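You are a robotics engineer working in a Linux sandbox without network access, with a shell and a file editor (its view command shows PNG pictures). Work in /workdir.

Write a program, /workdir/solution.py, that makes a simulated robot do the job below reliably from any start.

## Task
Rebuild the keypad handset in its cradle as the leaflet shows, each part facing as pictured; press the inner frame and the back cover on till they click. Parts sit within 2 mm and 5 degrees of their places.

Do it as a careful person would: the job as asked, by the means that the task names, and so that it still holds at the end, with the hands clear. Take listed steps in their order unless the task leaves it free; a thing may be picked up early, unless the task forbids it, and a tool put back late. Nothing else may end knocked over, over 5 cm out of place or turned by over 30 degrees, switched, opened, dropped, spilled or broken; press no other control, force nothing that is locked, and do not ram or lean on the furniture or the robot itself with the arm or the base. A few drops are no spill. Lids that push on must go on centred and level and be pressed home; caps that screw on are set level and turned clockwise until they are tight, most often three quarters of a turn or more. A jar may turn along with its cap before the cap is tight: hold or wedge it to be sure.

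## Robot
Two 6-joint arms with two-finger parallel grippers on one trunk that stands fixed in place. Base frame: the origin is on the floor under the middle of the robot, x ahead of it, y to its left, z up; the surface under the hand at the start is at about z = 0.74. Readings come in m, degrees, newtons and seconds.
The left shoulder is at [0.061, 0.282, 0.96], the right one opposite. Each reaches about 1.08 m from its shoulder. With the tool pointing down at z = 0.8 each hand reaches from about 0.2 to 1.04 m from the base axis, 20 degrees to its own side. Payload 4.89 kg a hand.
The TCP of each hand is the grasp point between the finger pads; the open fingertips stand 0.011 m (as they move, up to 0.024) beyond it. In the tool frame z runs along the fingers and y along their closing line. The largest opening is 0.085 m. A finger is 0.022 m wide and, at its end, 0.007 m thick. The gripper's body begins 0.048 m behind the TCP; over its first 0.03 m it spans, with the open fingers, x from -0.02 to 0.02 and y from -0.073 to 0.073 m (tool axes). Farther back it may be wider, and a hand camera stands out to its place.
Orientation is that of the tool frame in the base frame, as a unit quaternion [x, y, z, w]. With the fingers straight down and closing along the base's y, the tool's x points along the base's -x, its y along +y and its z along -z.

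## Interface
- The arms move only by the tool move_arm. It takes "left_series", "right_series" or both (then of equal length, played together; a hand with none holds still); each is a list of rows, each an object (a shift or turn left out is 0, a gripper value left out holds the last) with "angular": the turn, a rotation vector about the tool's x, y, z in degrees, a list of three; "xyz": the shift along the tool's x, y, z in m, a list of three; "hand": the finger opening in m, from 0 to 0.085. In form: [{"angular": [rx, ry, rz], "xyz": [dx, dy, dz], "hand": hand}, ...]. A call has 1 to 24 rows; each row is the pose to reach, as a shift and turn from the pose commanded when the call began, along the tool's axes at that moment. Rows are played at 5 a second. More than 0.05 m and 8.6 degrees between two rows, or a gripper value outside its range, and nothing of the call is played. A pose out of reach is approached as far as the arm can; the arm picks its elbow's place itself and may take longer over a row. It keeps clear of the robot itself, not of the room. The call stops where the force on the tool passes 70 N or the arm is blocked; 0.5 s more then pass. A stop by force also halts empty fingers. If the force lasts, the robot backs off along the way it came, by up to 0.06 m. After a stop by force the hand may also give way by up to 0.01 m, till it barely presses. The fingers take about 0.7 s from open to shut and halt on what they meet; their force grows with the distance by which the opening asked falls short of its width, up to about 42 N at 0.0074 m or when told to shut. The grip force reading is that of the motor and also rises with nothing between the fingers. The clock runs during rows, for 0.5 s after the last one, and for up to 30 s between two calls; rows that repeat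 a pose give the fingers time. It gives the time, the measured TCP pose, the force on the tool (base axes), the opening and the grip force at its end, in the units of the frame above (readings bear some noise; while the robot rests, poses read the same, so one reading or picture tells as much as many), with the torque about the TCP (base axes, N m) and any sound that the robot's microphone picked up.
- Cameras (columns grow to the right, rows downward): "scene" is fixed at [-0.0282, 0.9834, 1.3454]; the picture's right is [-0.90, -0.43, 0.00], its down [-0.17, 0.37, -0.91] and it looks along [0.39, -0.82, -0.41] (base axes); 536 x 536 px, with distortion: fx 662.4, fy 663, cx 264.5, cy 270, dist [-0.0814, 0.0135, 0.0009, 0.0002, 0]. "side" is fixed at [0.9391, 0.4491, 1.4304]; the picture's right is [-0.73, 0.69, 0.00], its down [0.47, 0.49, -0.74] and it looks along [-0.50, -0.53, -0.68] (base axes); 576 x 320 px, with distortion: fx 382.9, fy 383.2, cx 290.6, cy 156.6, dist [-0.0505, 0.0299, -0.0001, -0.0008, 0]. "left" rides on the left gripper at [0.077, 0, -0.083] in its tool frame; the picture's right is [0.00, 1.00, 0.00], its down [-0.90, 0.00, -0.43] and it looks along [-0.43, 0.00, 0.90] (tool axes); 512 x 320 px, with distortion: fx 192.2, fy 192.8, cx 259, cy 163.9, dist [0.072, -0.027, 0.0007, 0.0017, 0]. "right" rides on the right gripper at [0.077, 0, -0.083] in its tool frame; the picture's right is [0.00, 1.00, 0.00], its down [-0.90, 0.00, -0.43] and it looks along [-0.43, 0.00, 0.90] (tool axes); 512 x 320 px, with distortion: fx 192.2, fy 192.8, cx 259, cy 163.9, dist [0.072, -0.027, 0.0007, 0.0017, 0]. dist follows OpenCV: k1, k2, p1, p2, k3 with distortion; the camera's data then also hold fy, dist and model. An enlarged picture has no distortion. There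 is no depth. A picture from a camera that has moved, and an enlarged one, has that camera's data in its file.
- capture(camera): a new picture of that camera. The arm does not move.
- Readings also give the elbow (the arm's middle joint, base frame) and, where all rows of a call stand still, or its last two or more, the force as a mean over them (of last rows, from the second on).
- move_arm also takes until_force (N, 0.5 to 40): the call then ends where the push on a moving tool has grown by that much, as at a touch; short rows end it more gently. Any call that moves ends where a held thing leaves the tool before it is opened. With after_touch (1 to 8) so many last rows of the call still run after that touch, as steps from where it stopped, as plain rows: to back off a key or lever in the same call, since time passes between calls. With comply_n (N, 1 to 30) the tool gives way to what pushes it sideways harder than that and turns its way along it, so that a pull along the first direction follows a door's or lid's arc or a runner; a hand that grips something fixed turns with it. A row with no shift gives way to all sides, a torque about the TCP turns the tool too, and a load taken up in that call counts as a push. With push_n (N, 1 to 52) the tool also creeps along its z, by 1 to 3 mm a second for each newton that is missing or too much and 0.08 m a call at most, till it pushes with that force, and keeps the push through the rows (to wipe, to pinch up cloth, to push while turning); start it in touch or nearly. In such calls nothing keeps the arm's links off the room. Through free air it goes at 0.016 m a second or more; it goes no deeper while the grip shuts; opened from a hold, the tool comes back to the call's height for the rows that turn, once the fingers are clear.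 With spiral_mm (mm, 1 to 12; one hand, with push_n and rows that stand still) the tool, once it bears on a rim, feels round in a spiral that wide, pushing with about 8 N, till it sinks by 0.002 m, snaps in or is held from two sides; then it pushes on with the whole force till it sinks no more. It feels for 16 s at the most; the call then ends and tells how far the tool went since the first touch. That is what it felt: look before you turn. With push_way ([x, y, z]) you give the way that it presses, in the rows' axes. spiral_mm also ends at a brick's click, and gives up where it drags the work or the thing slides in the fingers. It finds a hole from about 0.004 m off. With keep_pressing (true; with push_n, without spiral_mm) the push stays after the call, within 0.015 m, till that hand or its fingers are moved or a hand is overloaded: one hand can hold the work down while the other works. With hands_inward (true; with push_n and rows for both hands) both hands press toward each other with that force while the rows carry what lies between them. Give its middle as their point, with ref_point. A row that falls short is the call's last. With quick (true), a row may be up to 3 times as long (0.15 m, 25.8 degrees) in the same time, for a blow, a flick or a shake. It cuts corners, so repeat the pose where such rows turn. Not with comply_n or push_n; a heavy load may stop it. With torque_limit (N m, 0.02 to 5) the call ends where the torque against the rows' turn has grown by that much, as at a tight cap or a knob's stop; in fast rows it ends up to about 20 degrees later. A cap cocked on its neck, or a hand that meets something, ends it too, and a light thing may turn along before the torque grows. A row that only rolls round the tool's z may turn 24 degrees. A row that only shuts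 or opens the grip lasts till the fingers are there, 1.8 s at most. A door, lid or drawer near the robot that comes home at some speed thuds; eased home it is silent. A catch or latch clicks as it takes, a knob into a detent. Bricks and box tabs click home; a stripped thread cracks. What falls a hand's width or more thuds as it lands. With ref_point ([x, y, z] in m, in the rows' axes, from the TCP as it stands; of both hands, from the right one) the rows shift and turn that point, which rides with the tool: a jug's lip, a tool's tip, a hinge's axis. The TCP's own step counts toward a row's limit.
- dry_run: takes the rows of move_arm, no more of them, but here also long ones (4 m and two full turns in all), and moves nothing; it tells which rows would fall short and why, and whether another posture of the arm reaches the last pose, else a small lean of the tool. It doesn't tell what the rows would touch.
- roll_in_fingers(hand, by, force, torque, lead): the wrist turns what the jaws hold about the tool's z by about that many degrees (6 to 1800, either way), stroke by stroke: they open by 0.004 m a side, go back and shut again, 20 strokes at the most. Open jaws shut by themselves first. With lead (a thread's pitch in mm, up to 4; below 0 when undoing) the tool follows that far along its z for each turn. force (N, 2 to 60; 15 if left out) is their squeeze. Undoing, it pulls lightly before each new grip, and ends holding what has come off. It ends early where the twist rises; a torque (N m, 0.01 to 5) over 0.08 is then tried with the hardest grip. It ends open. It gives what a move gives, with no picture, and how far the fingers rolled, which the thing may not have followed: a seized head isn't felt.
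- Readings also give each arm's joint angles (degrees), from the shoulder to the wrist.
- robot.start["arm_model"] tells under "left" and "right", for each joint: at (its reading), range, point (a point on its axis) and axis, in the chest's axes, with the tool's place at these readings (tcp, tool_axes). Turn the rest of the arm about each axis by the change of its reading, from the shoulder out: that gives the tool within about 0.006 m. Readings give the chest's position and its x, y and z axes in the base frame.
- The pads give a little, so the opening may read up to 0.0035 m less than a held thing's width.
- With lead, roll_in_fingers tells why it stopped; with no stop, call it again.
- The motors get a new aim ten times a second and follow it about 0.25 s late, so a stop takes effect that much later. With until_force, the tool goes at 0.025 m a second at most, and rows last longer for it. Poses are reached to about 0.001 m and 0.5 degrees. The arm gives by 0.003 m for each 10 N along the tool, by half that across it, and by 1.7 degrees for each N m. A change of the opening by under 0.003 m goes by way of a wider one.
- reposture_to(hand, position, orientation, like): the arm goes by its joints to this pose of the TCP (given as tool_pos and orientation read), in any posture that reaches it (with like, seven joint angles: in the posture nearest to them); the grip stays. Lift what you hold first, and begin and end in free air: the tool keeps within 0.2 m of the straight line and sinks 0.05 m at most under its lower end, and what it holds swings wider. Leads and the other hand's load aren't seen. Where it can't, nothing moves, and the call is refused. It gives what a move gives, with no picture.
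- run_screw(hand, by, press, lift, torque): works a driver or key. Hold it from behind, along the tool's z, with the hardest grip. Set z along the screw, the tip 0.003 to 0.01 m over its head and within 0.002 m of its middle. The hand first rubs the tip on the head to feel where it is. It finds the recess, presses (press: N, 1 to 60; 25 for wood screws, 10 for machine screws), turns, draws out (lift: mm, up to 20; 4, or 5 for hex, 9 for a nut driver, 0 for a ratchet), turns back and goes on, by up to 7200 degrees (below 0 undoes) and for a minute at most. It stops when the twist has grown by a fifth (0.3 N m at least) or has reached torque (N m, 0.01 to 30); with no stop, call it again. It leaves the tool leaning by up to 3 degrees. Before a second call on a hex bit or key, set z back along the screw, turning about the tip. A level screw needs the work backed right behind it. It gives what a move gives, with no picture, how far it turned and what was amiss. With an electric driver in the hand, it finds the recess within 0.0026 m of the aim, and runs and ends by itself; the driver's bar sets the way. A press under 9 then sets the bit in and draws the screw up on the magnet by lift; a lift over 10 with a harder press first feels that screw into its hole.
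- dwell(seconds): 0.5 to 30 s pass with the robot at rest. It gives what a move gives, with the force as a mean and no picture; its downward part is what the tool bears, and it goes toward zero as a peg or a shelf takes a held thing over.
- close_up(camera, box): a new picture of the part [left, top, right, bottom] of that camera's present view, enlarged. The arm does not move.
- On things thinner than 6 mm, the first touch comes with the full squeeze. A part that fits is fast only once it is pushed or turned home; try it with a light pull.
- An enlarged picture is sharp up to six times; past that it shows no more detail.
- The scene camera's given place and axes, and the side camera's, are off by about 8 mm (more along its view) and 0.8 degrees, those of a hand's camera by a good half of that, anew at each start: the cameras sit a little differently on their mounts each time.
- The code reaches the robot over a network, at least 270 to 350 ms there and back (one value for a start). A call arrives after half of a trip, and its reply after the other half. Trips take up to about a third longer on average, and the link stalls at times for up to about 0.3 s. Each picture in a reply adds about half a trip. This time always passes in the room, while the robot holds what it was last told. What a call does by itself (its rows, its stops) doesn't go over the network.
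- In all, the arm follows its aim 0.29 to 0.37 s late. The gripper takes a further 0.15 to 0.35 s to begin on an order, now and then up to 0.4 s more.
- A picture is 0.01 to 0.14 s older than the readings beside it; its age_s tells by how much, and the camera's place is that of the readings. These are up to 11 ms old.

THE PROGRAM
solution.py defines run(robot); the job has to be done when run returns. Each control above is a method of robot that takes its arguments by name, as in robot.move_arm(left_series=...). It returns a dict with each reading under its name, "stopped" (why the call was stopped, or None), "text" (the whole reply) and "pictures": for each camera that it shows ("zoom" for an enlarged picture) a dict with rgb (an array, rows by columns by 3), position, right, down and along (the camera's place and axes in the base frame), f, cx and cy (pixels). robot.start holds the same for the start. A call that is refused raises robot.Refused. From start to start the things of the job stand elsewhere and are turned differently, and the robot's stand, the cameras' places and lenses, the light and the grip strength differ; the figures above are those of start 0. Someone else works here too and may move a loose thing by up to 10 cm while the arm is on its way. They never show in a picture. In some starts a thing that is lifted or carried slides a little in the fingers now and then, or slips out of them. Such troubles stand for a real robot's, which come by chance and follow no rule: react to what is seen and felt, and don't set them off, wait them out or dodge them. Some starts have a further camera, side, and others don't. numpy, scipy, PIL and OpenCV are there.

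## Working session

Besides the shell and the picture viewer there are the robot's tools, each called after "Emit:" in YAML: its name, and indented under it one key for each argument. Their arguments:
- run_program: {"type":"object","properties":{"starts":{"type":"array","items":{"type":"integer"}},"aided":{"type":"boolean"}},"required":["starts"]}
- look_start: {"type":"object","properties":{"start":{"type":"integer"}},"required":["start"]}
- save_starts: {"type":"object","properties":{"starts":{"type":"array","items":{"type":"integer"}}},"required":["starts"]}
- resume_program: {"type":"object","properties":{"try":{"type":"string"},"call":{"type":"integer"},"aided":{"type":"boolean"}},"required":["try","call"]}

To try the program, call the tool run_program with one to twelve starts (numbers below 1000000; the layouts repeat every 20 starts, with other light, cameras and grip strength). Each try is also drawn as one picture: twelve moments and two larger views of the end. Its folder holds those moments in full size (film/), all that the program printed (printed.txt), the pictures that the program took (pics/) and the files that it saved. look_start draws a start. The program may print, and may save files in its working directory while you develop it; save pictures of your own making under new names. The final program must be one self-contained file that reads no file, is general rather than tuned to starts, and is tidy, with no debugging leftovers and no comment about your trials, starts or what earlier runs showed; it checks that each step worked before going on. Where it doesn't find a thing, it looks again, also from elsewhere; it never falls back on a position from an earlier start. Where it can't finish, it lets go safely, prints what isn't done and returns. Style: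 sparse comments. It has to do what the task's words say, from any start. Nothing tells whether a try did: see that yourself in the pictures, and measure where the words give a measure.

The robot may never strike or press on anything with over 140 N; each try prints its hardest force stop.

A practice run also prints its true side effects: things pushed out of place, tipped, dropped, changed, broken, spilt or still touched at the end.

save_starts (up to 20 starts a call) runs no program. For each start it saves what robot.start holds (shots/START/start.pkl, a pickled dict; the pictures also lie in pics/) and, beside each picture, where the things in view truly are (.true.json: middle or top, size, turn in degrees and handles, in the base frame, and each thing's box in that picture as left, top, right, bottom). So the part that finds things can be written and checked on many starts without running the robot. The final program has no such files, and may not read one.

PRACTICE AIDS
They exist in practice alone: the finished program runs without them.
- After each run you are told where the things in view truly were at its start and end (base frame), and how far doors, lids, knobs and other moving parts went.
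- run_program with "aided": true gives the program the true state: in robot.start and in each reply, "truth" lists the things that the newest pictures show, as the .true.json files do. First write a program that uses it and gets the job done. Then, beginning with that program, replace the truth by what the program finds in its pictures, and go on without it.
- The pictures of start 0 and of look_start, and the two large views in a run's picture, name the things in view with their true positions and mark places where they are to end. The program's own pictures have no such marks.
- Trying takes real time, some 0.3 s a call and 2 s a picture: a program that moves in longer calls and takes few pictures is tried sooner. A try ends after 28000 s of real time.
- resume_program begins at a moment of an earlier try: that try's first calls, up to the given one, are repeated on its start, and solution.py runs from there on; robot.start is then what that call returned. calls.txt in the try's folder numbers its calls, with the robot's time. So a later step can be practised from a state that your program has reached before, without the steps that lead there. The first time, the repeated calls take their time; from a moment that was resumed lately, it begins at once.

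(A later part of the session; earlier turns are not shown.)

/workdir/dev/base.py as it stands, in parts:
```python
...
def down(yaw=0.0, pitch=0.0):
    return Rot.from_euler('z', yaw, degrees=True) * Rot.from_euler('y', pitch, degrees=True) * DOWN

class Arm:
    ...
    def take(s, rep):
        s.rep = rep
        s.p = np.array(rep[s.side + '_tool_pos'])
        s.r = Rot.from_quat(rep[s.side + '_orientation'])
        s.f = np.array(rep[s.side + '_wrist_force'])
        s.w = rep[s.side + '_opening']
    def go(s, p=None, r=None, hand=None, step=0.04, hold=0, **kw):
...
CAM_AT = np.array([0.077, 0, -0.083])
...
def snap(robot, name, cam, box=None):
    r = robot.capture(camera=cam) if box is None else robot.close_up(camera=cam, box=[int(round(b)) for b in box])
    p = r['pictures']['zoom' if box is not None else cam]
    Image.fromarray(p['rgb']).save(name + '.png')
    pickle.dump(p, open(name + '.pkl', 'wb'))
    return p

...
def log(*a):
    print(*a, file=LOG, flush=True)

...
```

View /workdir/pics/a.png

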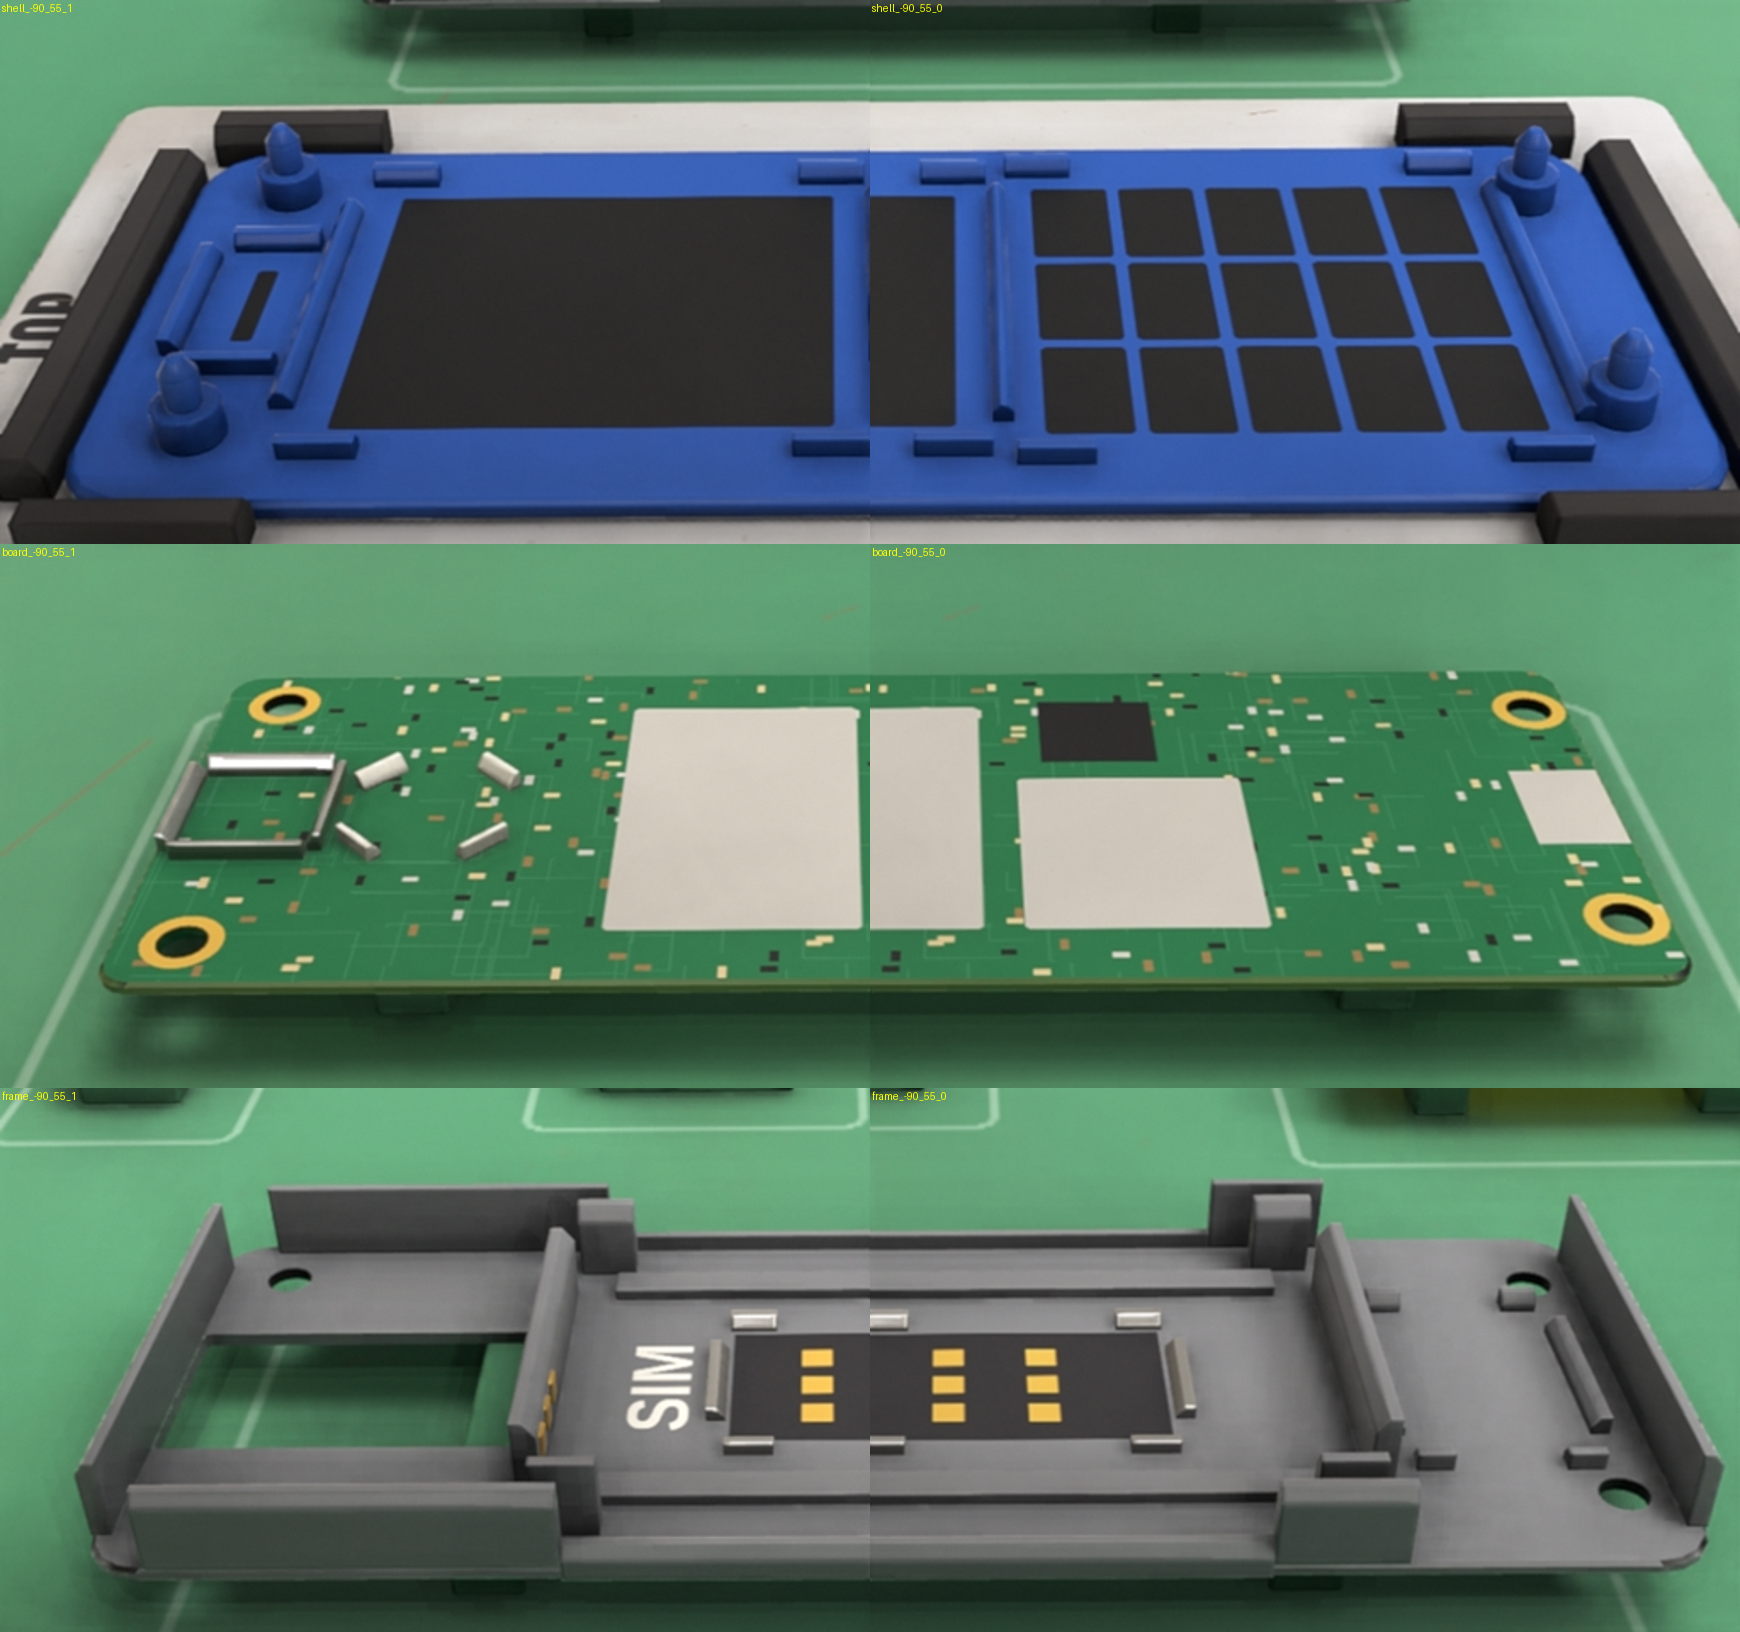

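View /workdir/pics/b.png

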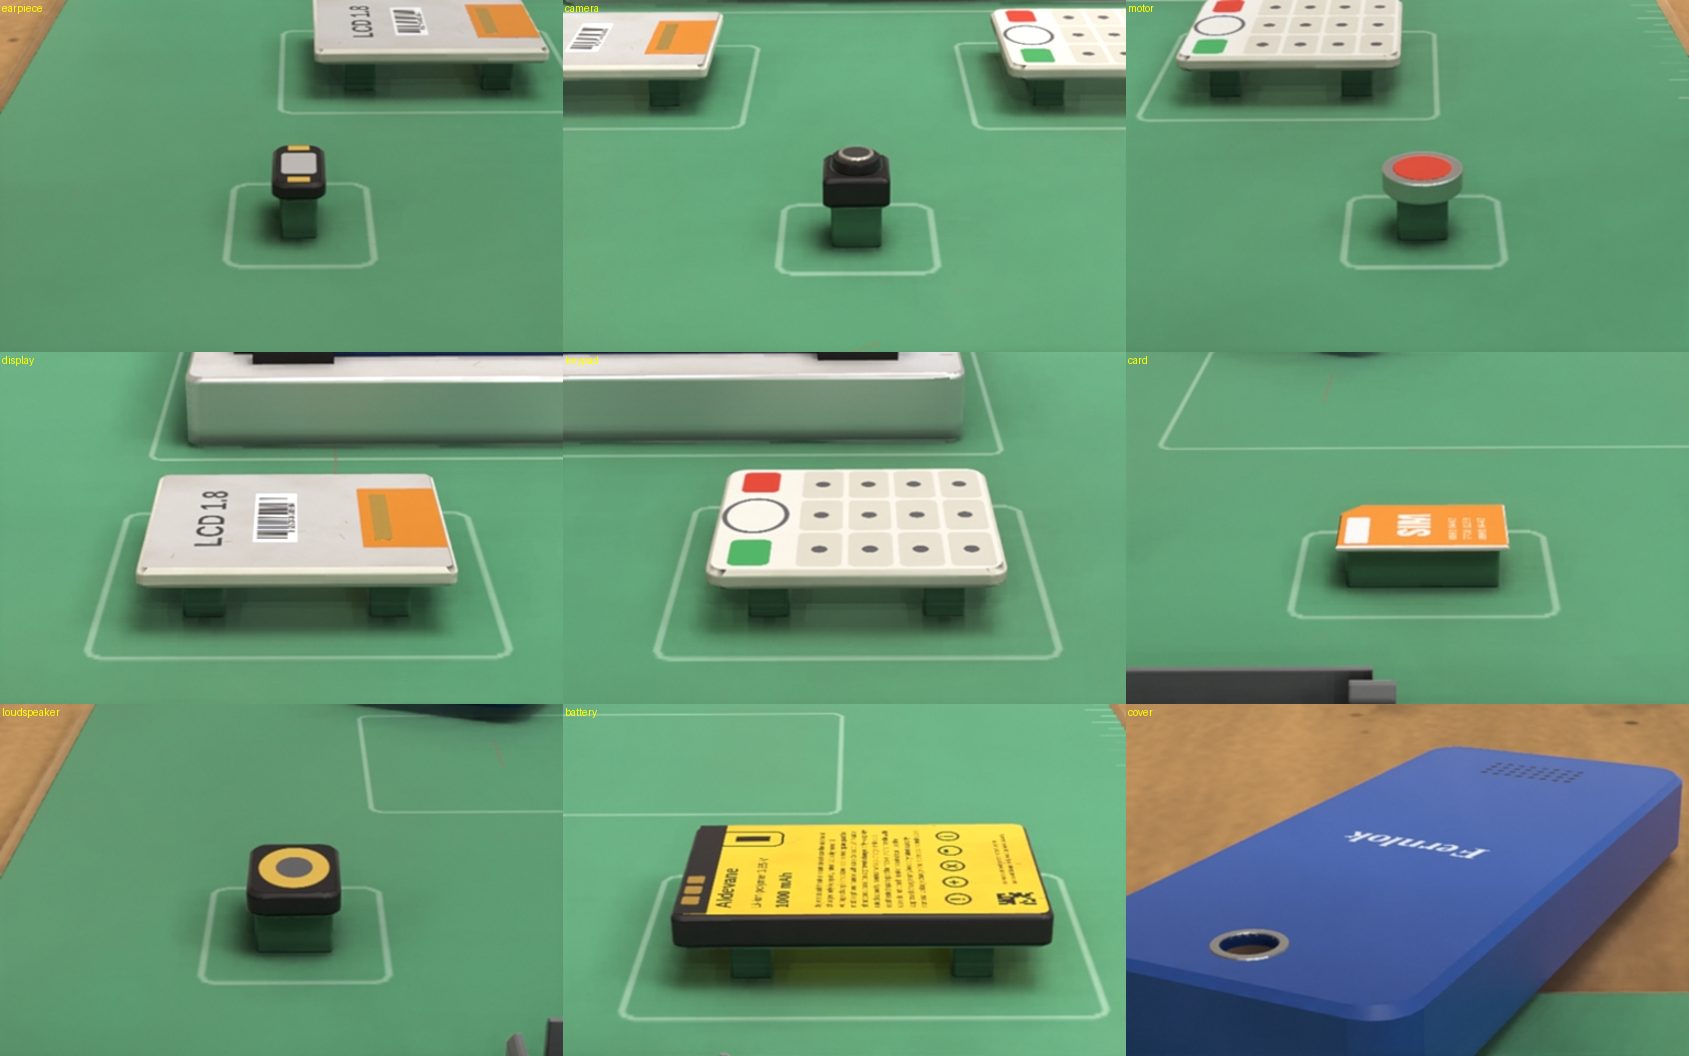

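```bash
cd /workdir; cat > dev/geo.py <<'EOF'
import pickle, glob, numpy as np, cv2
from scipy.spatial.transform import Rotation as Rot
from scipy.optimize import least_squares
np.set_printoptions(precision=2, suppress=True, linewidth=200)
def load(f): return pickle.load(open(f,'rb'))
def axes(c): return Rot.from_matrix(np.array([c['right'],c['down'],c['along']]).T).as_matrix()
def proj(c,P,d=np.zeros(6)):
    A=axes(c)
    q=(np.atleast_2d(P)-c['position'])@A
    q=Rot.from_rotvec(d[3:]).inv().apply(q-d[:3])
    return np.stack([c['cx']+c['f']*q[:,0]/q[:,2],c['cy']+c['f']*q[:,1]/q[:,2]],1)
def rect(c,d,centre,z,hx,hy,res):
    xs=centre[0]+hx-np.arange(int(2*hx/res))*res; ys=centre[1]+hy-np.arange(int(2*hy/res))*res
    X,Y=np.meshgrid(xs,ys,indexing='ij')
    uv=proj(c,np.stack([X.ravel(),Y.ravel(),np.full(X.size,z)],1),d).reshape(*X.shape,2).astype(np.float32)
    return cv2.remap(c['rgb'],uv[...,0],uv[...,1],cv2.INTER_CUBIC)
EOF
cat > dev/cal0.py <<'EOF'
import sys; sys.path.insert(0,'dev')
from geo import *
C=np.array([0.513,0.295,0.7565])
rings=np.array([[0.0495,0.017,0],[0.0495,-0.017,0],[-0.0515,0.015,0],[-0.0515,-0.015,0]])+C
obs=[]
for f in sorted(glob.glob('runs/005_start0/board_*.pkl')):
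    c=load(f); im=c['rgb'].astype(float)
    m=((im[...,0]-im[...,2])>60)&(im[...,0]>170)
    n,lab,st,cen=cv2.connectedComponentsWithStats(m.astype(np.uint8))
    for k,P in enumerate(rings):
        uv=proj(c,P)[0]; s=c['f']/0.17/1000
        if not(10<uv[0]<500 and 10<uv[1]<310): continue
        cand=[i for i in range(1,n) if np.linalg.norm(cen[i]-uv)<9*s and st[i,4]>5*s*s]
        if not cand: continue
        i=max(cand,key=lambda i:st[i,4])
        cs,_=cv2.findContours((lab==i).astype(np.uint8),cv2.RETR_EXTERNAL,cv2.CHAIN_APPROX_NONE)
        e=cv2.fitEllipse(cs[0])
        obs.append((f,c,k,np.array(e[0])))
def res(x):
    d=x[:6]/1000; R=rings+x[6:].reshape(4,3)/1000
    return np.concatenate([(proj(c,R[k],d)[0]-uv)/c['f']*170 for f,c,k,uv in obs])
r=least_squares(res,np.zeros(18),loss='soft_l1',f_scale=0.1)
print(r.x[:6]); print((rings-C)*1000+r.x[6:].reshape(4,3))
for (f,c,k,uv),e in zip(obs,res(r.x).reshape(-1,2)): print(f[16:],k,e)
np.save('dev/d0.npy',r.x[:6]/1000)
for f in sorted(glob.glob('runs/005_start0/*_w.pkl'))[:8]:
    c=load(f); p,q=c['tool']; T=Rot.from_quat(q); print(T.inv().apply(c['position']-p)*1000, (T.inv()*Rot.from_matrix(axes(c))).as_euler('ZXY',degrees=True))
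EOF
python3 dev/cal0.py
```

```text
[ 1.98 -1.49 12.84 -7.37  1.49 11.74]
[[ 46.71  15.87  -0.39]
 [ 46.41 -17.46  -0.32]
 [-51.39  14.71  -0.56]
 [-51.63 -14.68  -0.57]]
board_-90_0_0.pkl 2 [-0.09 -0.04]
board_-90_0_0.pkl 3 [-0.11 -0.15]
board_-90_0_1.pkl 0 [-0.02 -0.01]
board_-90_0_1.pkl 1 [-0.03 -0.03]
board_-90_0_w.pkl 0 [0.01 0.1 ]
board_-90_0_w.pkl 1 [0.01 0.11]
board_-90_0_w.pkl 2 [-0.04  0.07]
board_-90_0_w.pkl 3 [-0.04  0.  ]
board_-90_55_0.pkl 2 [ 0.07 -0.02]
board_-90_55_0.pkl 3 [ 0.04 -0.07]
board_-90_55_1.pkl 0 [-0.06 -0.08]
board_-90_55_1.pkl 1 [-0.03 -0.07]
board_-90_55_w.pkl 0 [-0.06 -0.03]
board_-90_55_w.pkl 1 [-0.04 -0.06]
board_-90_55_w.pkl 2 [ 0.09 -0.06]
board_-90_55_w.pkl 3 [ 0.08 -0.08]
board_0_0_w.pkl 0 [-0.03  0.12]
board_0_0_w.pkl 1 [-0.05  0.03]
board_0_0_w.pkl 2 [ 0.03 -0.01]
board_0_0_w.pkl 3 [-0.04  0.  ]
board_0_55_0.pkl 2 [-0.04 -0.  ]
board_0_55_0.pkl 3 [-0.06  0.03]
board_0_55_1.pkl 0 [0.04 0.22]
board_0_55_1.pkl 1 [0.03 0.32]
board_0_55_w.pkl 2 [0.11 0.09]
board_0_55_w.pkl 3 [0.09 0.08]
board_90_25_w.pkl 0 [-0.02  0.03]
board_90_25_w.pkl 1 [-0.01  0.03]
board_90_25_w.pkl 2 [ 0.14 -0.1 ]
board_90_25_w.pkl 3 [ 0.12 -0.16]
[ 76.4   -1.24 -82.89] [ 90.04 -25.56  -0.01]
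[ 76.68  -1.16 -83.  ] [ 90.05 -25.52  -0.1 ]
[ 77.82   0.13 -82.31] [ 90.11 -25.37  -0.07]
[ 78.04  -0.09 -83.44] [ 89.97 -25.45  -0.22]
[ 76.89   1.1  -82.76] [ 90.11 -25.47   0.13]
[ 76.21  -1.46 -82.76] [ 90.17 -25.52   0.1 ]
[ 76.66  -1.51 -82.51] [ 89.99 -25.5   -0.07]
[ 77.93  -0.32 -82.13] [ 90.08 -25.43   0.04]
```

```bash
cd /workdir; cat dev/base.py > solution.py; cat >> solution.py <<'EOF'

def run(robot):
    np.set_printoptions(precision=2, suppress=True, linewidth=200)
    L = Arm(robot, 'left'); R = Arm(robot, 'right')
    R.go([0.42, -0.45, 1.05])
    n = [0]
    def rep(tag, pic=True):
        n[0] += 1
        c = snap(robot, f's{n[0]:02d}', 'left', [216, 137, 302, 191])
        A = Rot.from_matrix(np.array([c['right'], c['down'], c['along']]).T)
        T = A * Rot.from_euler('ZXY', [90, -25.47, 0], degrees=True).inv()
        p = c['position'] - T.apply(CAM_AT)
        log(f"{tag:10s} read", (L.p - L.cp) * 1000, 'cam', (p - L.cp) * 1000, 'rot', (T * L.cr.inv()).as_rotvec(degrees=True))
    L.go([0.47, 0.145, 0.85], down()); rep('arrive')
    L.take(robot.dwell(seconds=1)); rep('dwell')
    L.take(robot.dwell(seconds=1)); rep('dwell')
    for ax in range(3):
        for d in (0.3, 0.3, 0.3, 0.3, 1, -0.3, -0.3, -0.3, -1, 5, -5):
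            v = np.zeros(3); v[ax] = d / 1000
            L.go(L.cp + v); rep(f'ax{ax} {d}')
    for i in range(4):
        L.go(L.cp + [0, 0, 0.03]); rep('up')
        L.go(L.cp - [0, 0, 0.03], step=0.005); rep('down')
EOF
```

```text
(no output)
```

Emit:
run_program:
  starts: [0]

```text
start 0: the program ran to its end; ended at 86 s after 89 calls; force stops 0; side effects: none; picture: runs/006_start0/film.png
truly, at the start (base frame, m): white keypad middle [0.463, 0.145, 0.756], turned -90.0 degrees; silver display middle [0.563, 0.145, 0.756], turned -90.0 degrees; small black earpiece middle [0.588, 0.215, 0.756], turned -90.0 degrees; green main board middle [0.513, 0.295, 0.756], turned -90.0 degrees; square phone camera middle [0.513, 0.215, 0.758], turned -90.0 degrees; round vibration motor middle [0.438, 0.215, 0.757], turned -90.0 degrees; gold loudspeaker middle [0.593, -0.12, 0.757], turned -90.0 degrees; orange sim card middle [0.528, -0.12, 0.755], turned -90.0 degrees; yellow battery middle [0.443, -0.12, 0.758], turned -90.0 degrees; grey inner frame middle [0.513, -0.045, 0.759], turned -90.0 degrees; blue back cover middle [0.537, -0.291, 0.753], turned -26.0 degrees; blue front shell middle [0.513, 0.05, 0.767], turned -90.0 degrees; aluminium cradle middle [0.513, 0.05, 0.757], turned -90.0 degrees; green work board middle [0.513, 0.05, 0.747], turned -90.0 degrees; keypad phone leaflet middle [0.803, -0.01, 0.873], turned -85.0 degrees
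truly, at the end (base frame, m): white keypad middle [0.463, 0.145, 0.756], turned -90.0 degrees; silver display middle [0.563, 0.145, 0.756], turned -90.0 degrees; small black earpiece middle [0.588, 0.215, 0.756], turned -90.0 degrees; green main board middle [0.513, 0.295, 0.756], turned -90.0 degrees; square phone camera middle [0.513, 0.215, 0.758], turned -90.0 degrees; round vibration motor middle [0.438, 0.215, 0.757], turned -90.0 degrees; gold loudspeaker middle [0.593, -0.12, 0.757], turned -90.0 degrees; orange sim card middle [0.528, -0.12, 0.755], turned -90.0 degrees; yellow battery middle [0.443, -0.12, 0.758], turned -90.0 degrees; grey inner frame middle [0.513, -0.045, 0.759], turned -90.0 degrees; blue back cover middle [0.537, -0.291, 0.753], turned -26.0 degrees; blue front shell middle [0.513, 0.05, 0.767], turned -90.0 degrees; aluminium cradle middle [0.513, 0.05, 0.757], turned -90.0 degrees; green work board middle [0.513, 0.05, 0.747], turned -90.0 degrees; keypad phone leaflet middle [0.803, -0.01, 0.873], turned -85.0 degrees
```

```bash
cd /workdir; cat > dev/t1.py <<'EOF'
import sys; sys.path.insert(0,'dev')
from geo import *
d=np.load('dev/d0.npy')
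L=open('runs/006_start0/log.txt').read().splitlines()
ref=None
for f,l in zip(sorted(glob.glob('runs/006_start0/s[0-9]*.pkl')),L):
    c=load(f); g=cv2.cvtColor(rect(c,d,[0.468,0.145],0.758,0.012,0.02,1e-4),cv2.COLOR_RGB2GRAY).astype(np.float32)
    if ref is None: ref=g
    W=np.eye(2,3,dtype=np.float32)
    try: _,W=cv2.findTransformECC(ref,g,W,cv2.MOTION_TRANSLATION)
    except Exception: W*=np.nan
    print(l,'img',W[::-1,2]*0.1)
EOF
python3 dev/t1.py
```

```text
arrive     read [ 2.6 -1.2  1.1] cam [ 1.35 -1.19  0.55] rot [-0.07  0.03 -0.07] img [0. 0.]
dwell      read [ 2.6 -1.1  1.1] cam [ 1.36 -1.19  0.66] rot [-0.06  0.03 -0.07] img [-0.03 -0.05]
dwell      read [ 2.6 -1.   1.1] cam [ 1.35 -1.19  0.65] rot [-0.06  0.03 -0.08] img [-0.04 -0.06]
ax0 0.3    read [ 1.2 -1.6  1. ] cam [ 0.07 -1.78  0.87] rot [-0.04  0.02 -0.08] img [-0.06  0.08]
ax0 0.3    read [ 0.9 -1.6  1. ] cam [-0.23 -1.77  0.77] rot [-0.04  0.02 -0.08] img [0.   0.08]
ax0 0.3    read [ 0.2 -0.3  0.1] cam [-0.86 -1.18 -0.25] rot [-0.06  0.04 -0.07] img [-0.06  0.41]
ax0 0.3    read [-0.1 -0.4  0.1] cam [-1.15 -1.18 -0.14] rot [-0.06  0.03 -0.07] img [-0.1   0.39]
ax0 1      read [ 0.3 -1.1  0.4] cam [-0.74 -1.35 -0.14] rot [-0.04  0.03 -0.07] img [-0.12  0.05]
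ax0 -0.3   read [0.3 0.  0.5] cam [-0.85 -0.56 -0.14] rot [-0.04  0.03 -0.07] img [-0.06  0.17]
ax0 -0.3   read [-0.5 -0.6  0.1] cam [-1.65 -1.07 -0.24] rot [-0.05  0.03 -0.07] img [0.14 0.24]
ax0 -0.3   read [-0.2 -0.6  0.1] cam [-1.25 -1.06 -0.24] rot [-0.05  0.03 -0.07] img [0.06 0.26]
ax0 -1     read [-0.2 -0.1  0.3] cam [-1.54 -0.37 -0.14] rot [-0.05  0.03 -0.08] img [-0.02  0.03]
ax0 5      read [-0.9 -0.3  0. ] cam [-2.05 -0.67 -0.15] rot [-0.05  0.03 -0.08] img [-0.09  0.2 ]
ax0 -5     read [-0.3 -1.1  0.1] cam [-1.54 -1.26 -0.04] rot [-0.04  0.03 -0.07] img [0.02 0.13]
ax1 0.3    read [0.  0.1 0.1] cam [-1.04 -0.26 -0.24] rot [-0.05  0.03 -0.07] img [0.1  0.14]
ax1 0.3    read [ 0.  -0.3  0.1] cam [-1.04 -0.56 -0.24] rot [-0.05  0.03 -0.07] img [0.08 0.13]
ax1 0.3    read [ 0.  -0.6  0.1] cam [-1.04 -0.86 -0.24] rot [-0.05  0.03 -0.07] img [0.08 0.12]
ax1 0.3    read [-0.3  0.   0.1] cam [-1.24 -0.37 -0.04] rot [-0.05  0.03 -0.07] img [-0.21  0.24]
ax1 1      read [-0.4 -1.   0.1] cam [-1.24 -1.38 -0.14] rot [-0.05  0.03 -0.08] img [-0.18  0.23]
ax1 -0.3   read [-0.3 -0.7  0.1] cam [-1.24 -1.08 -0.14] rot [-0.05  0.03 -0.08] img [-0.2   0.23]
ax1 -0.3   read [-0.3 -0.4  0.1] cam [-1.24 -0.78 -0.14] rot [-0.05  0.03 -0.08] img [-0.19  0.23]
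ax1 -0.3   read [-0.4 -0.1  0.1] cam [-1.24 -0.47 -0.14] rot [-0.05  0.03 -0.08] img [-0.19  0.22]
ax1 -1     read [-0.8 -0.4  0. ] cam [-1.83 -0.85 -0.23] rot [-0.05  0.02 -0.06] img [-0.09  0.27]
ax1 5      read [0.1 0.  0.2] cam [-0.94 -0.46 -0.24] rot [-0.05  0.03 -0.06] img [ 0.19 -0.09]
ax1 -5     read [ 0.6 -0.9 -0.9] cam [-0.37 -1.17 -1.16] rot [-0.06  0.05 -0.06] img [-0.24  0.12]
ax2 0.3    read [ 0.7 -0.8 -1.1] cam [-0.36 -1.18 -1.46] rot [-0.06  0.04 -0.07] img [-0.24  0.16]
ax2 0.3    read [-0.9 -0.2 -0.3] cam [-1.96 -0.66 -0.86] rot [-0.05  0.04 -0.07] img [0.06 0.1 ]
ax2 0.3    read [-0.8 -0.2 -0.7] cam [-1.96 -0.66 -1.15] rot [-0.05  0.04 -0.07] img [0.12 0.1 ]
ax2 0.3    read [-0.8 -0.1 -0.1] cam [-2.03 -0.96 -0.13] rot [-0.04  0.02 -0.08] img [-0.03  0.38]
ax2 1      read [ 0.1  0.3 -0.1] cam [-1.02 -0.36 -0.22] rot [-0.05  0.01 -0.06] img [-0.14  0.22]
ax2 -0.3   read [ 0.6 -0.9 -0.6] cam [-0.63 -1.27 -1.03] rot [-0.04  0.02 -0.08] img [-0.11  0.19]
ax2 -0.3   read [ 0.   0.1 -0.4] cam [-1.24 -0.35 -0.64] rot [-0.05  0.03 -0.06] img [0.09 0.2 ]
ax2 -0.3   read [ 0.   0.1 -0.1] cam [-1.24 -0.35 -0.34] rot [-0.05  0.03 -0.06] img [0.08 0.18]
ax2 -1     read [-0.3  1.1 -0.1] cam [-1.41  0.41 -0.61] rot [-0.05  0.01 -0.09] img [-0.03  0.3 ]
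ax2 5      read [ 0.1 -0.2 -0.6] cam [-1.14 -0.56 -1.34] rot [-0.05  0.03 -0.07] img [0.1  0.26]
ax2 -5     read [ 0.1 -0.1 -0.2] cam [-0.92 -0.48 -0.32] rot [-0.05  0.02 -0.08] img [-0.15  0.16]
up         read [ 0.3 -0.2 -0.2] cam [-0.74 -0.15 -0.24] rot [-0.05  0.03 -0.06] img [-0.45  3.93]
down       read [-0.2 -0.5  0.6] cam [-1.15 -1.08  0.46] rot [-0.06  0.03 -0.07] img [-0.15  0.37]
up         read [-0.9 -3.5  0.8] cam [-2.44 -3.67  0.26] rot [-0.05  0.03 -0.07] img [-0.16  0.01]
down       read [-0.6 -0.8 -1.3] cam [-1.85 -0.89 -1.35] rot [-0.07  0.03 -0.07] img [ 0.06 -0.04]
up         read [ 0.6 -0.7  1.2] cam [-0.93 -1.56  0.87] rot [-0.05  0.02 -0.07] img [-0.28 -2.79]
down       read [-0.5 -1.3 -0.3] cam [-1.73 -1.78 -0.63] rot [-0.05  0.02 -0.08] img [-0.08  0.14]
up         read [-0.7 -0.5 -1.4] cam [-2.14 -1.18 -1.94] rot [-0.06  0.03 -0.08] img [-0.3   0.44]
down       read [-0.5 -0.8 -0.7] cam [-1.86 -1.06 -1.26] rot [-0.04  0.04 -0.08] img [0.07 0.08]
```

```bash
cd /workdir; cat dev/base.py > solution.py; cat >> solution.py <<'EOF'

def run(robot):
    np.set_printoptions(precision=2, suppress=True, linewidth=200)
    L = Arm(robot, 'left'); R = Arm(robot, 'right')
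    R.go([0.42, -0.45, 1.05])
    L.go([0.47, 0.145, 0.87], down()); L.go(hold=3)
    def trial(tag, dz, n=8, **kw):
        E, D = [], []
        for i in range(n):
            for s in (-1, 1):
                p0 = L.p - L.cp
                L.go(L.cp + [0, 0, s * dz], **kw)
                E.append((L.p - L.cp) * 1000); D.append(E[-1] - p0 * 1000)
        log(tag, 'mean', np.mean(E, 0), 'sd', np.std(E, 0), 'change', np.std(D, 0), 'zerr', np.array(E)[:8, 2])
    trial('2mm 1row', 0.002)
    trial('2mm 1row hold3', 0.002, hold=3)
    trial('2mm 20rows', 0.002, step=0.0001001)
    trial('10mm 1row', 0.01)
    trial('10mm 1row hold5', 0.01, hold=5)
    trial('10mm 10rows', 0.01, step=0.001001)
    trial('10mm 10rows until', 0.01, step=0.001001, until_force=5)
    trial('40mm', 0.04)
    trial('0mm', 0.0)
    trial('2mm comply', 0.002, step=0.0005, comply_n=3)
    for i in range(10):
        p0 = L.p.copy()
        rep = robot.move_arm(left_series=[{}] * 1, push_n=2); L.take(rep)
        log('push', (L.p - p0) * 1000, rep['stopped'], rep['time'])
        if i == 0: log(rep['text'][-400:])
        if L.p[2] < 0.83:
            L.cp, L.cr = L.p.copy(), L.r
            L.go([0.47, 0.145, 0.95])
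    L.cp, L.cr = L.p.copy(), L.r
    L.go([0.47, 0.145, 0.95])
    for i in range(14):
        L.go(L.cp + [0, 0, -0.0002]); log((L.p - L.cp) * 1000)
EOF
python3 - <<'EOF'
import pickle,numpy as np
from scipy.spatial.transform import Rotation as Rot
np.set_printoptions(precision=2,suppress=True)
for s in range(20):
    st=pickle.load(open(f'/workdir/shots/{s}/start.pkl','rb'))
    o=[]
    for a in ('left','right'):
        c=st['pictures'][a]; T=Rot.from_quat(st[a+'_orientation'])
        A=Rot.from_matrix(np.array([c['right'],c['down'],c['along']]).T)
        o+=[T.inv().apply(c['position']-st[a+'_tool_pos'])*1000,(T.inv()*A).as_euler('ZXY',degrees=True),c['f'],c['cx'],c['cy'],c['rgb'].shape[:2]]
    print(s,*o)
EOF
```

```text
0 [ 78.4  -0.2 -82.7] [ 90.05 -25.45  -0.05] 192.2 259.0 163.9 (320, 512) [ 76.8   0.6 -82.8] [ 90.04 -25.45  -0.05] 192.2 259.0 163.9 (320, 512)
1 [ 77.5   0.9 -82.1] [ 89.98 -25.5   -0.  ] 192.2 259.0 163.9 (320, 512) [ 76.3   -0.03 -82.7 ] [ 89.93 -25.45  -0.06] 192.2 259.0 163.9 (320, 512)
2 [ 76.6   1.2 -82.6] [ 90.   -25.52   0.02] 192.2 259.0 163.9 (320, 512) [ 76.43  -0.38 -82.95] [ 90.1  -25.49   0.09] 192.2 259.0 163.9 (320, 512)
3 [ 77.6   0.6 -82.8] [ 89.92 -25.52  -0.08] 192.2 259.0 163.9 (320, 512) [ 76.3   0.2 -82.5] [ 89.95 -25.5   -0.06] 192.2 259.0 163.9 (320, 512)
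4 [ 77.3    1.25 -82.6 ] [ 90.05 -25.54  -0.11] 192.2 259.0 163.9 (320, 512) [ 76.1   0.  -82.8] [ 89.94 -25.55  -0.11] 192.2 259.0 163.9 (320, 512)
5 [ 76.8   1.3 -82.6] [ 90.07 -25.49  -0.05] 192.2 259.0 163.9 (320, 512) [ 76.4  -0.5 -82.6] [ 90.05 -25.47  -0.04] 192.2 259.0 163.9 (320, 512)
6 [ 77.6   0.7 -82.7] [ 90.05 -25.38   0.04] 192.2 259.0 163.9 (320, 512) [ 76.2   0.  -82.9] [ 90.06 -25.35   0.06] 192.2 259.0 163.9 (320, 512)
7 [ 75.3   0.2 -82.5] [ 90.02 -25.5    0.08] 192.2 259.0 163.9 (320, 512) [ 77.2  -0.8 -82.8] [ 90.03 -25.5    0.07] 192.2 259.0 163.9 (320, 512)
8 [ 76.1  -1.  -82.9] [ 90.01 -25.51  -0.04] 192.2 259.0 163.9 (320, 512) [ 78.1  -0.1 -82.5] [ 90.   -25.49  -0.04] 192.2 259.0 163.9 (320, 512)
9 [ 77.4  -0.8 -82.8] [ 89.99 -25.47   0.06] 192.2 259.0 163.9 (320, 512) [ 77.2   0.7 -82.8] [ 90.   -25.47   0.09] 192.2 259.0 163.9 (320, 512)
10 [ 75.6   0.4 -82.8] [ 89.97 -25.54  -0.04] 192.2 259.0 163.9 (320, 512) [ 77.1  -0.4 -82.8] [ 89.96 -25.54  -0.05] 192.2 259.0 163.9 (320, 512)
11 [ 77.9   1.  -82.8] [ 89.99 -25.46  -0.02] 192.2 259.0 163.9 (320, 512) [ 76.2   0.1 -82.6] [ 90.   -25.45  -0.02] 192.2 259.0 163.9 (320, 512)
12 [ 76.8   0.9 -82.6] [ 89.9  -25.55  -0.  ] 192.2 259.0 163.9 (320, 512) [ 76.4  -0.4 -83.1] [ 89.92 -25.55   0.01] 192.2 259.0 163.9 (320, 512)
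13 [ 77.5  -0.7 -82.8] [ 89.9  -25.51  -0.06] 192.2 259.0 163.9 (320, 512) [ 76.9   0.1 -82.9] [ 89.9  -25.52  -0.06] 192.2 259.0 163.9 (320, 512)
14 [ 77.7  -1.  -82.5] [ 89.94 -25.55  -0.01] 192.2 259.0 163.9 (320, 512) [ 77.    0.5 -82.8] [ 89.94 -25.56  -0.  ] 192.2 259.0 163.9 (320, 512)
15 [ 77.6  -0.7 -82.7] [ 89.99 -25.36   0.  ] 192.2 259.0 163.9 (320, 512) [ 77.1   0.3 -82.8] [ 89.99 -25.38   0.01] 192.2 259.0 163.9 (320, 512)
16 [ 76.2  -1.2 -82.8] [ 90.07 -25.53   0.01] 192.2 259.0 163.9 (320, 512) [ 77.4  -0.2 -82.7] [ 90.06 -25.52   0.01] 192.2 259.0 163.9 (320, 512)
17 [ 77.8  -0.7 -82.4] [ 89.99 -25.48  -0.06] 192.2 259.0 163.9 (320, 512) [ 76.7   0.7 -82.7] [ 90.01 -25.46  -0.03] 192.2 259.0 163.9 (320, 512)
18 [ 75.6   1.  -82.6] [ 89.99 -25.55   0.03] 192.2 259.0 163.9 (320, 512) [ 76.8  -0.7 -82.8] [ 90.   -25.54   0.04] 192.2 259.0 163.9 (320, 512)
19 [ 77.2  -1.  -82.9] [ 89.99 -25.44  -0.06] 192.2 259.0 163.9 (320, 512) [ 77.    0.7 -82.7] [ 90.01 -25.44  -0.04] 192.2 259.0 163.9 (320, 512)
```

Emit:
run_program:
  starts: [0]

```text
start 0: the program ran to its end; ended at 377 s after 188 calls; force stops 0; side effects: none; picture: runs/007_start0/film.png
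truly, at the start (base frame, m): white keypad middle [0.463, 0.145, 0.756], turned -90.0 degrees; silver display middle [0.563, 0.145, 0.756], turned -90.0 degrees; small black earpiece middle [0.588, 0.215, 0.756], turned -90.0 degrees; green main board middle [0.513, 0.295, 0.756], turned -90.0 degrees; square phone camera middle [0.513, 0.215, 0.758], turned -90.0 degrees; round vibration motor middle [0.438, 0.215, 0.757], turned -90.0 degrees; gold loudspeaker middle [0.593, -0.12, 0.757], turned -90.0 degrees; orange sim card middle [0.528, -0.12, 0.755], turned -90.0 degrees; yellow battery middle [0.443, -0.12, 0.758], turned -90.0 degrees; grey inner frame middle [0.513, -0.045, 0.759], turned -90.0 degrees; blue back cover middle [0.537, -0.291, 0.753], turned -26.0 degrees; blue front shell middle [0.513, 0.05, 0.767], turned -90.0 degrees; aluminium cradle middle [0.513, 0.05, 0.757], turned -90.0 degrees; green work board middle [0.513, 0.05, 0.747], turned -90.0 degrees; keypad phone leaflet middle [0.803, -0.01, 0.873], turned -85.0 degrees
truly, at the end (base frame, m): white keypad middle [0.463, 0.145, 0.756], turned -90.0 degrees; silver display middle [0.563, 0.145, 0.756], turned -90.0 degrees; small black earpiece middle [0.588, 0.215, 0.756], turned -90.0 degrees; green main board middle [0.513, 0.295, 0.756], turned -90.0 degrees; square phone camera middle [0.513, 0.215, 0.758], turned -90.0 degrees; round vibration motor middle [0.438, 0.215, 0.757], turned -90.0 degrees; gold loudspeaker middle [0.593, -0.12, 0.757], turned -90.0 degrees; orange sim card middle [0.528, -0.12, 0.755], turned -90.0 degrees; yellow battery middle [0.443, -0.12, 0.758], turned -90.0 degrees; grey inner frame middle [0.513, -0.045, 0.759], turned -90.0 degrees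; blue back cover middle [0.537, -0.291, 0.753], turned -26.0 degrees; blue front shell middle [0.513, 0.05, 0.767], turned -90.0 degrees; aluminium cradle middle [0.513, 0.05, 0.757], turned -90.0 degrees; green work board middle [0.513, 0.05, 0.747], turned -90.0 degrees; keypad phone leaflet middle [0.803, -0.01, 0.873], turned -85.0 degrees
```

```bash
cd /workdir; cat runs/007_start0/log.txt
```

```text
2mm 1row mean [ 0.37 -0.4  -0.07] sd [1.17 0.46 0.56] change [0.6  0.65 0.62] zerr [-1.  -0.9  0.1  0.3  0.1  0.4  0.3  0.4]
2mm 1row hold3 mean [-0.12 -0.26 -0.41] sd [0.52 0.47 0.47] change [0.74 0.56 0.71] zerr [-0.3 -0.4  0.7 -0.4 -0.6 -1.2 -0.3 -0.1]
2mm 20rows mean [-0.21 -0.35 -0.13] sd [0.5  0.42 0.37] change [0.65 0.47 0.56] zerr [ 0.2  0.4 -0.3 -0.3 -0.3 -0.3 -0.6  0.4]
10mm 1row mean [-0.39 -0.18  0.56] sd [0.57 0.9  0.64] change [0.45 1.02 0.67] zerr [-0.4  0.   0.6  0.5  1.   1.7  0.9  1.3]
10mm 1row hold5 mean [-0.44  0.16 -0.2 ] sd [0.85 0.43 0.6 ] change [0.79 0.53 0.64] zerr [-0.1  0.3 -1.2 -0.8 -1.2 -0.7  0.   0.5]
10mm 10rows mean [-0.07 -0.27 -0.26] sd [0.4  0.44 0.47] change [0.57 0.81 0.69] zerr [-0.4 -0.6 -0.4 -0.2  0.4 -0.6  0.2 -0.8]
10mm 10rows until mean [-0.1  -0.46  0.04] sd [0.53 0.65 0.63] change [0.85 0.8  1.  ] zerr [-0.5  0.5 -0.2 -0.1  0.4  0.6 -0.2 -0.7]
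40mm mean [-0.86 -1.24 -0.66] sd [0.77 1.18 1.02] change [1.03 1.05 1.21] zerr [-3.1 -1.4 -0.5 -0.4  1.9  0.2 -0.8 -1.4]
0mm mean [-2.3  -0.4  -0.55] sd [0.   0.   0.05] change [0.05 0.   0.11] zerr [-0.6 -0.5 -0.6 -0.5 -0.6 -0.5 -0.6 -0.5]
2mm comply mean [-2.04 -0.46 -0.39] sd [0.15 0.32 0.24] change [0.17 0.22 0.23] zerr [-0.5 -0.6 -0.6 -0.7 -0.6 -0.5 -0.5 -0.4]
push [0. 0. 0.] None 349.4
, 0.0]
right_wrist_force: [-0.2, 0.1, 0.5]
right_wrist_torque: [-0.01, 0.03, -0.02]
right_opening: 0.0853
right_finger_force: 0.1
right_joint angles: [-26.3, -21.0, 0.0, 120.4, 99.4, 90.0, -26.3]
right_elbow: [-0.0731, -0.3455, 1.3552]
left joints allow a turn about the tool's z of: [190.0, -150.0]
chest position: [-0.0001, 0.0, 0.96]
chest axes: [[1.0, 0.0, 0.0], [0.0, 1.0, 0.0], [0.0, 0.0, 1.0]]
push [ 0.1 -0.1 -1.1] None 350.5
push [0. 0. 0.] None 351.6
push [ 0.   0.  -1.2] None 352.8
push [-0.1 -0.1 -0.8] None 353.9
push [-0.1  0.2 -1. ] None 355.1
push [0. 0. 0.] None 356.2
push [ 0.2  0.  -1.2] None 357.4
push [-0.1  0.1 -0.8] None 358.5
push [0.1 0.  0.1] None 359.6
[0.2 1.2 0.8]
[0.7 0.4 0. ]
[-0.4 -0.1 -0.8]
[-0.4  0.  -0.6]
[-0.4  0.  -0.4]
[ 0.4 -1.1 -1.2]
[ 0.5 -1.1 -1. ]
[ 0.5 -1.1 -0.8]
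[ 0.5 -1.1 -0.6]
[ 1.3 -0.7 -0.3]
[ 0.3  0.1 -1.1]
[ 0.1  0.  -0.9]
[ 0.1  0.  -0.7]
[ 0.1  0.  -0.5]
```

```bash
cd /workdir; cat dev/base.py > solution.py; cat >> solution.py <<'EOF'

def run(robot):
    np.set_printoptions(precision=2, suppress=True, linewidth=200)
    L = Arm(robot, 'left'); R = Arm(robot, 'right')
    R.go([0.42, -0.45, 1.05])
    n = [0]
    def rep(tag, pic=True):
        n[0] += 1
        c = snap(robot, f's{n[0]:02d}', 'left', [216, 137, 302, 191])
        A = Rot.from_matrix(np.array([c['right'], c['down'], c['along']]).T)
        T = A * Rot.from_euler('ZXY', [90, -25.47, 0], degrees=True).inv()
        p = c['position'] - T.apply(CAM_AT)
        log(f"{tag:10s} {L.rep['time']:.1f} read", (L.p - L.cp) * 1000, 'cam', (p - L.cp) * 1000, 'rot', (T * L.cr.inv()).as_rotvec(degrees=True))
    L.go([0.47, 0.145, 0.85], down()); rep('arrive')
    for ax in range(3):
        for d in (0.2, 0.2, 0.5, 1, -0.2, -0.5, -1, 5, -5):
            v = np.zeros(3); v[ax] = d / 1000
            L.go(L.cp + v, comply_n=10); rep(f'ax{ax} {d}')
    for i in range(2):
        L.go(L.cp + [0, 0, 0.02], comply_n=10, step=0.005); rep('up')
        L.go(L.cp - [0, 0, 0.02], step=0.002, comply_n=10, until_force=3); rep('down')
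    L.go(hand=0.04, comply_n=10); rep('hand')
    L.go(hand=0.05); rep('hand')
    L.go([0.42, 0.29, 0.85])
    for w in (0.0, 0.008, 0.015, 0.025, 0.036, 0.044, 0.05, 0.06, 0.07):
        L.go([0.42, 0.29, 0.78], hand=w, hold=3)
        r = L.go([0.42, 0.29, 0.75], until_force=2, step=0.0013, comply_n=10); p1 = L.p * 1000
        L.take(robot.move_arm(left_series=[{}] * 5, push_n=2)); p2 = L.p * 1000; f2 = L.f
        L.take(robot.move_arm(left_series=[{}] * 8, push_n=10)); p3 = L.p * 1000
        log(w, L.w, p1, p2, f2, p3, L.f, L.rep['time'])
        L.cp, L.cr = L.p.copy(), L.r
        L.go(L.cp + [0, 0, 0.01], down())
EOF
```

```text
(no output)
```

Emit:
run_program:
  starts: [0]

```text
start 0: the program ran to its end; ended at 159 s after 115 calls; force stops 0; side effects: none; picture: runs/008_start0/film.png
truly, at the start (base frame, m): white keypad middle [0.463, 0.145, 0.756], turned -90.0 degrees; silver display middle [0.563, 0.145, 0.756], turned -90.0 degrees; small black earpiece middle [0.588, 0.215, 0.756], turned -90.0 degrees; green main board middle [0.513, 0.295, 0.756], turned -90.0 degrees; square phone camera middle [0.513, 0.215, 0.758], turned -90.0 degrees; round vibration motor middle [0.438, 0.215, 0.757], turned -90.0 degrees; gold loudspeaker middle [0.593, -0.12, 0.757], turned -90.0 degrees; orange sim card middle [0.528, -0.12, 0.755], turned -90.0 degrees; yellow battery middle [0.443, -0.12, 0.758], turned -90.0 degrees; grey inner frame middle [0.513, -0.045, 0.759], turned -90.0 degrees; blue back cover middle [0.537, -0.291, 0.753], turned -26.0 degrees; blue front shell middle [0.513, 0.05, 0.767], turned -90.0 degrees; aluminium cradle middle [0.513, 0.05, 0.757], turned -90.0 degrees; green work board middle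 [0.513, 0.05, 0.747], turned -90.0 degrees; keypad phone leaflet middle [0.803, -0.01, 0.873], turned -85.0 degrees
truly, at the end (base frame, m): white keypad middle [0.463, 0.145, 0.756], turned -90.0 degrees; silver display middle [0.563, 0.145, 0.756], turned -90.0 degrees; small black earpiece middle [0.588, 0.215, 0.756], turned -90.0 degrees; green main board middle [0.513, 0.295, 0.756], turned -90.0 degrees; square phone camera middle [0.513, 0.215, 0.758], turned -90.0 degrees; round vibration motor middle [0.438, 0.215, 0.757], turned -90.0 degrees; gold loudspeaker middle [0.593, -0.12, 0.757], turned -90.0 degrees; orange sim card middle [0.528, -0.12, 0.755], turned -90.0 degrees; yellow battery middle [0.443, -0.12, 0.758], turned -90.0 degrees; grey inner frame middle [0.513, -0.045, 0.759], turned -90.0 degrees; blue back cover middle [0.537, -0.291, 0.753], turned -26.0 degrees; blue front shell middle [0.513, 0.05, 0.767], turned -90.0 degrees; aluminium cradle middle [0.513, 0.05, 0.757], turned -90.0 degrees; green work board middle [0.513, 0.05, 0.747], turned -90.0 degrees
```

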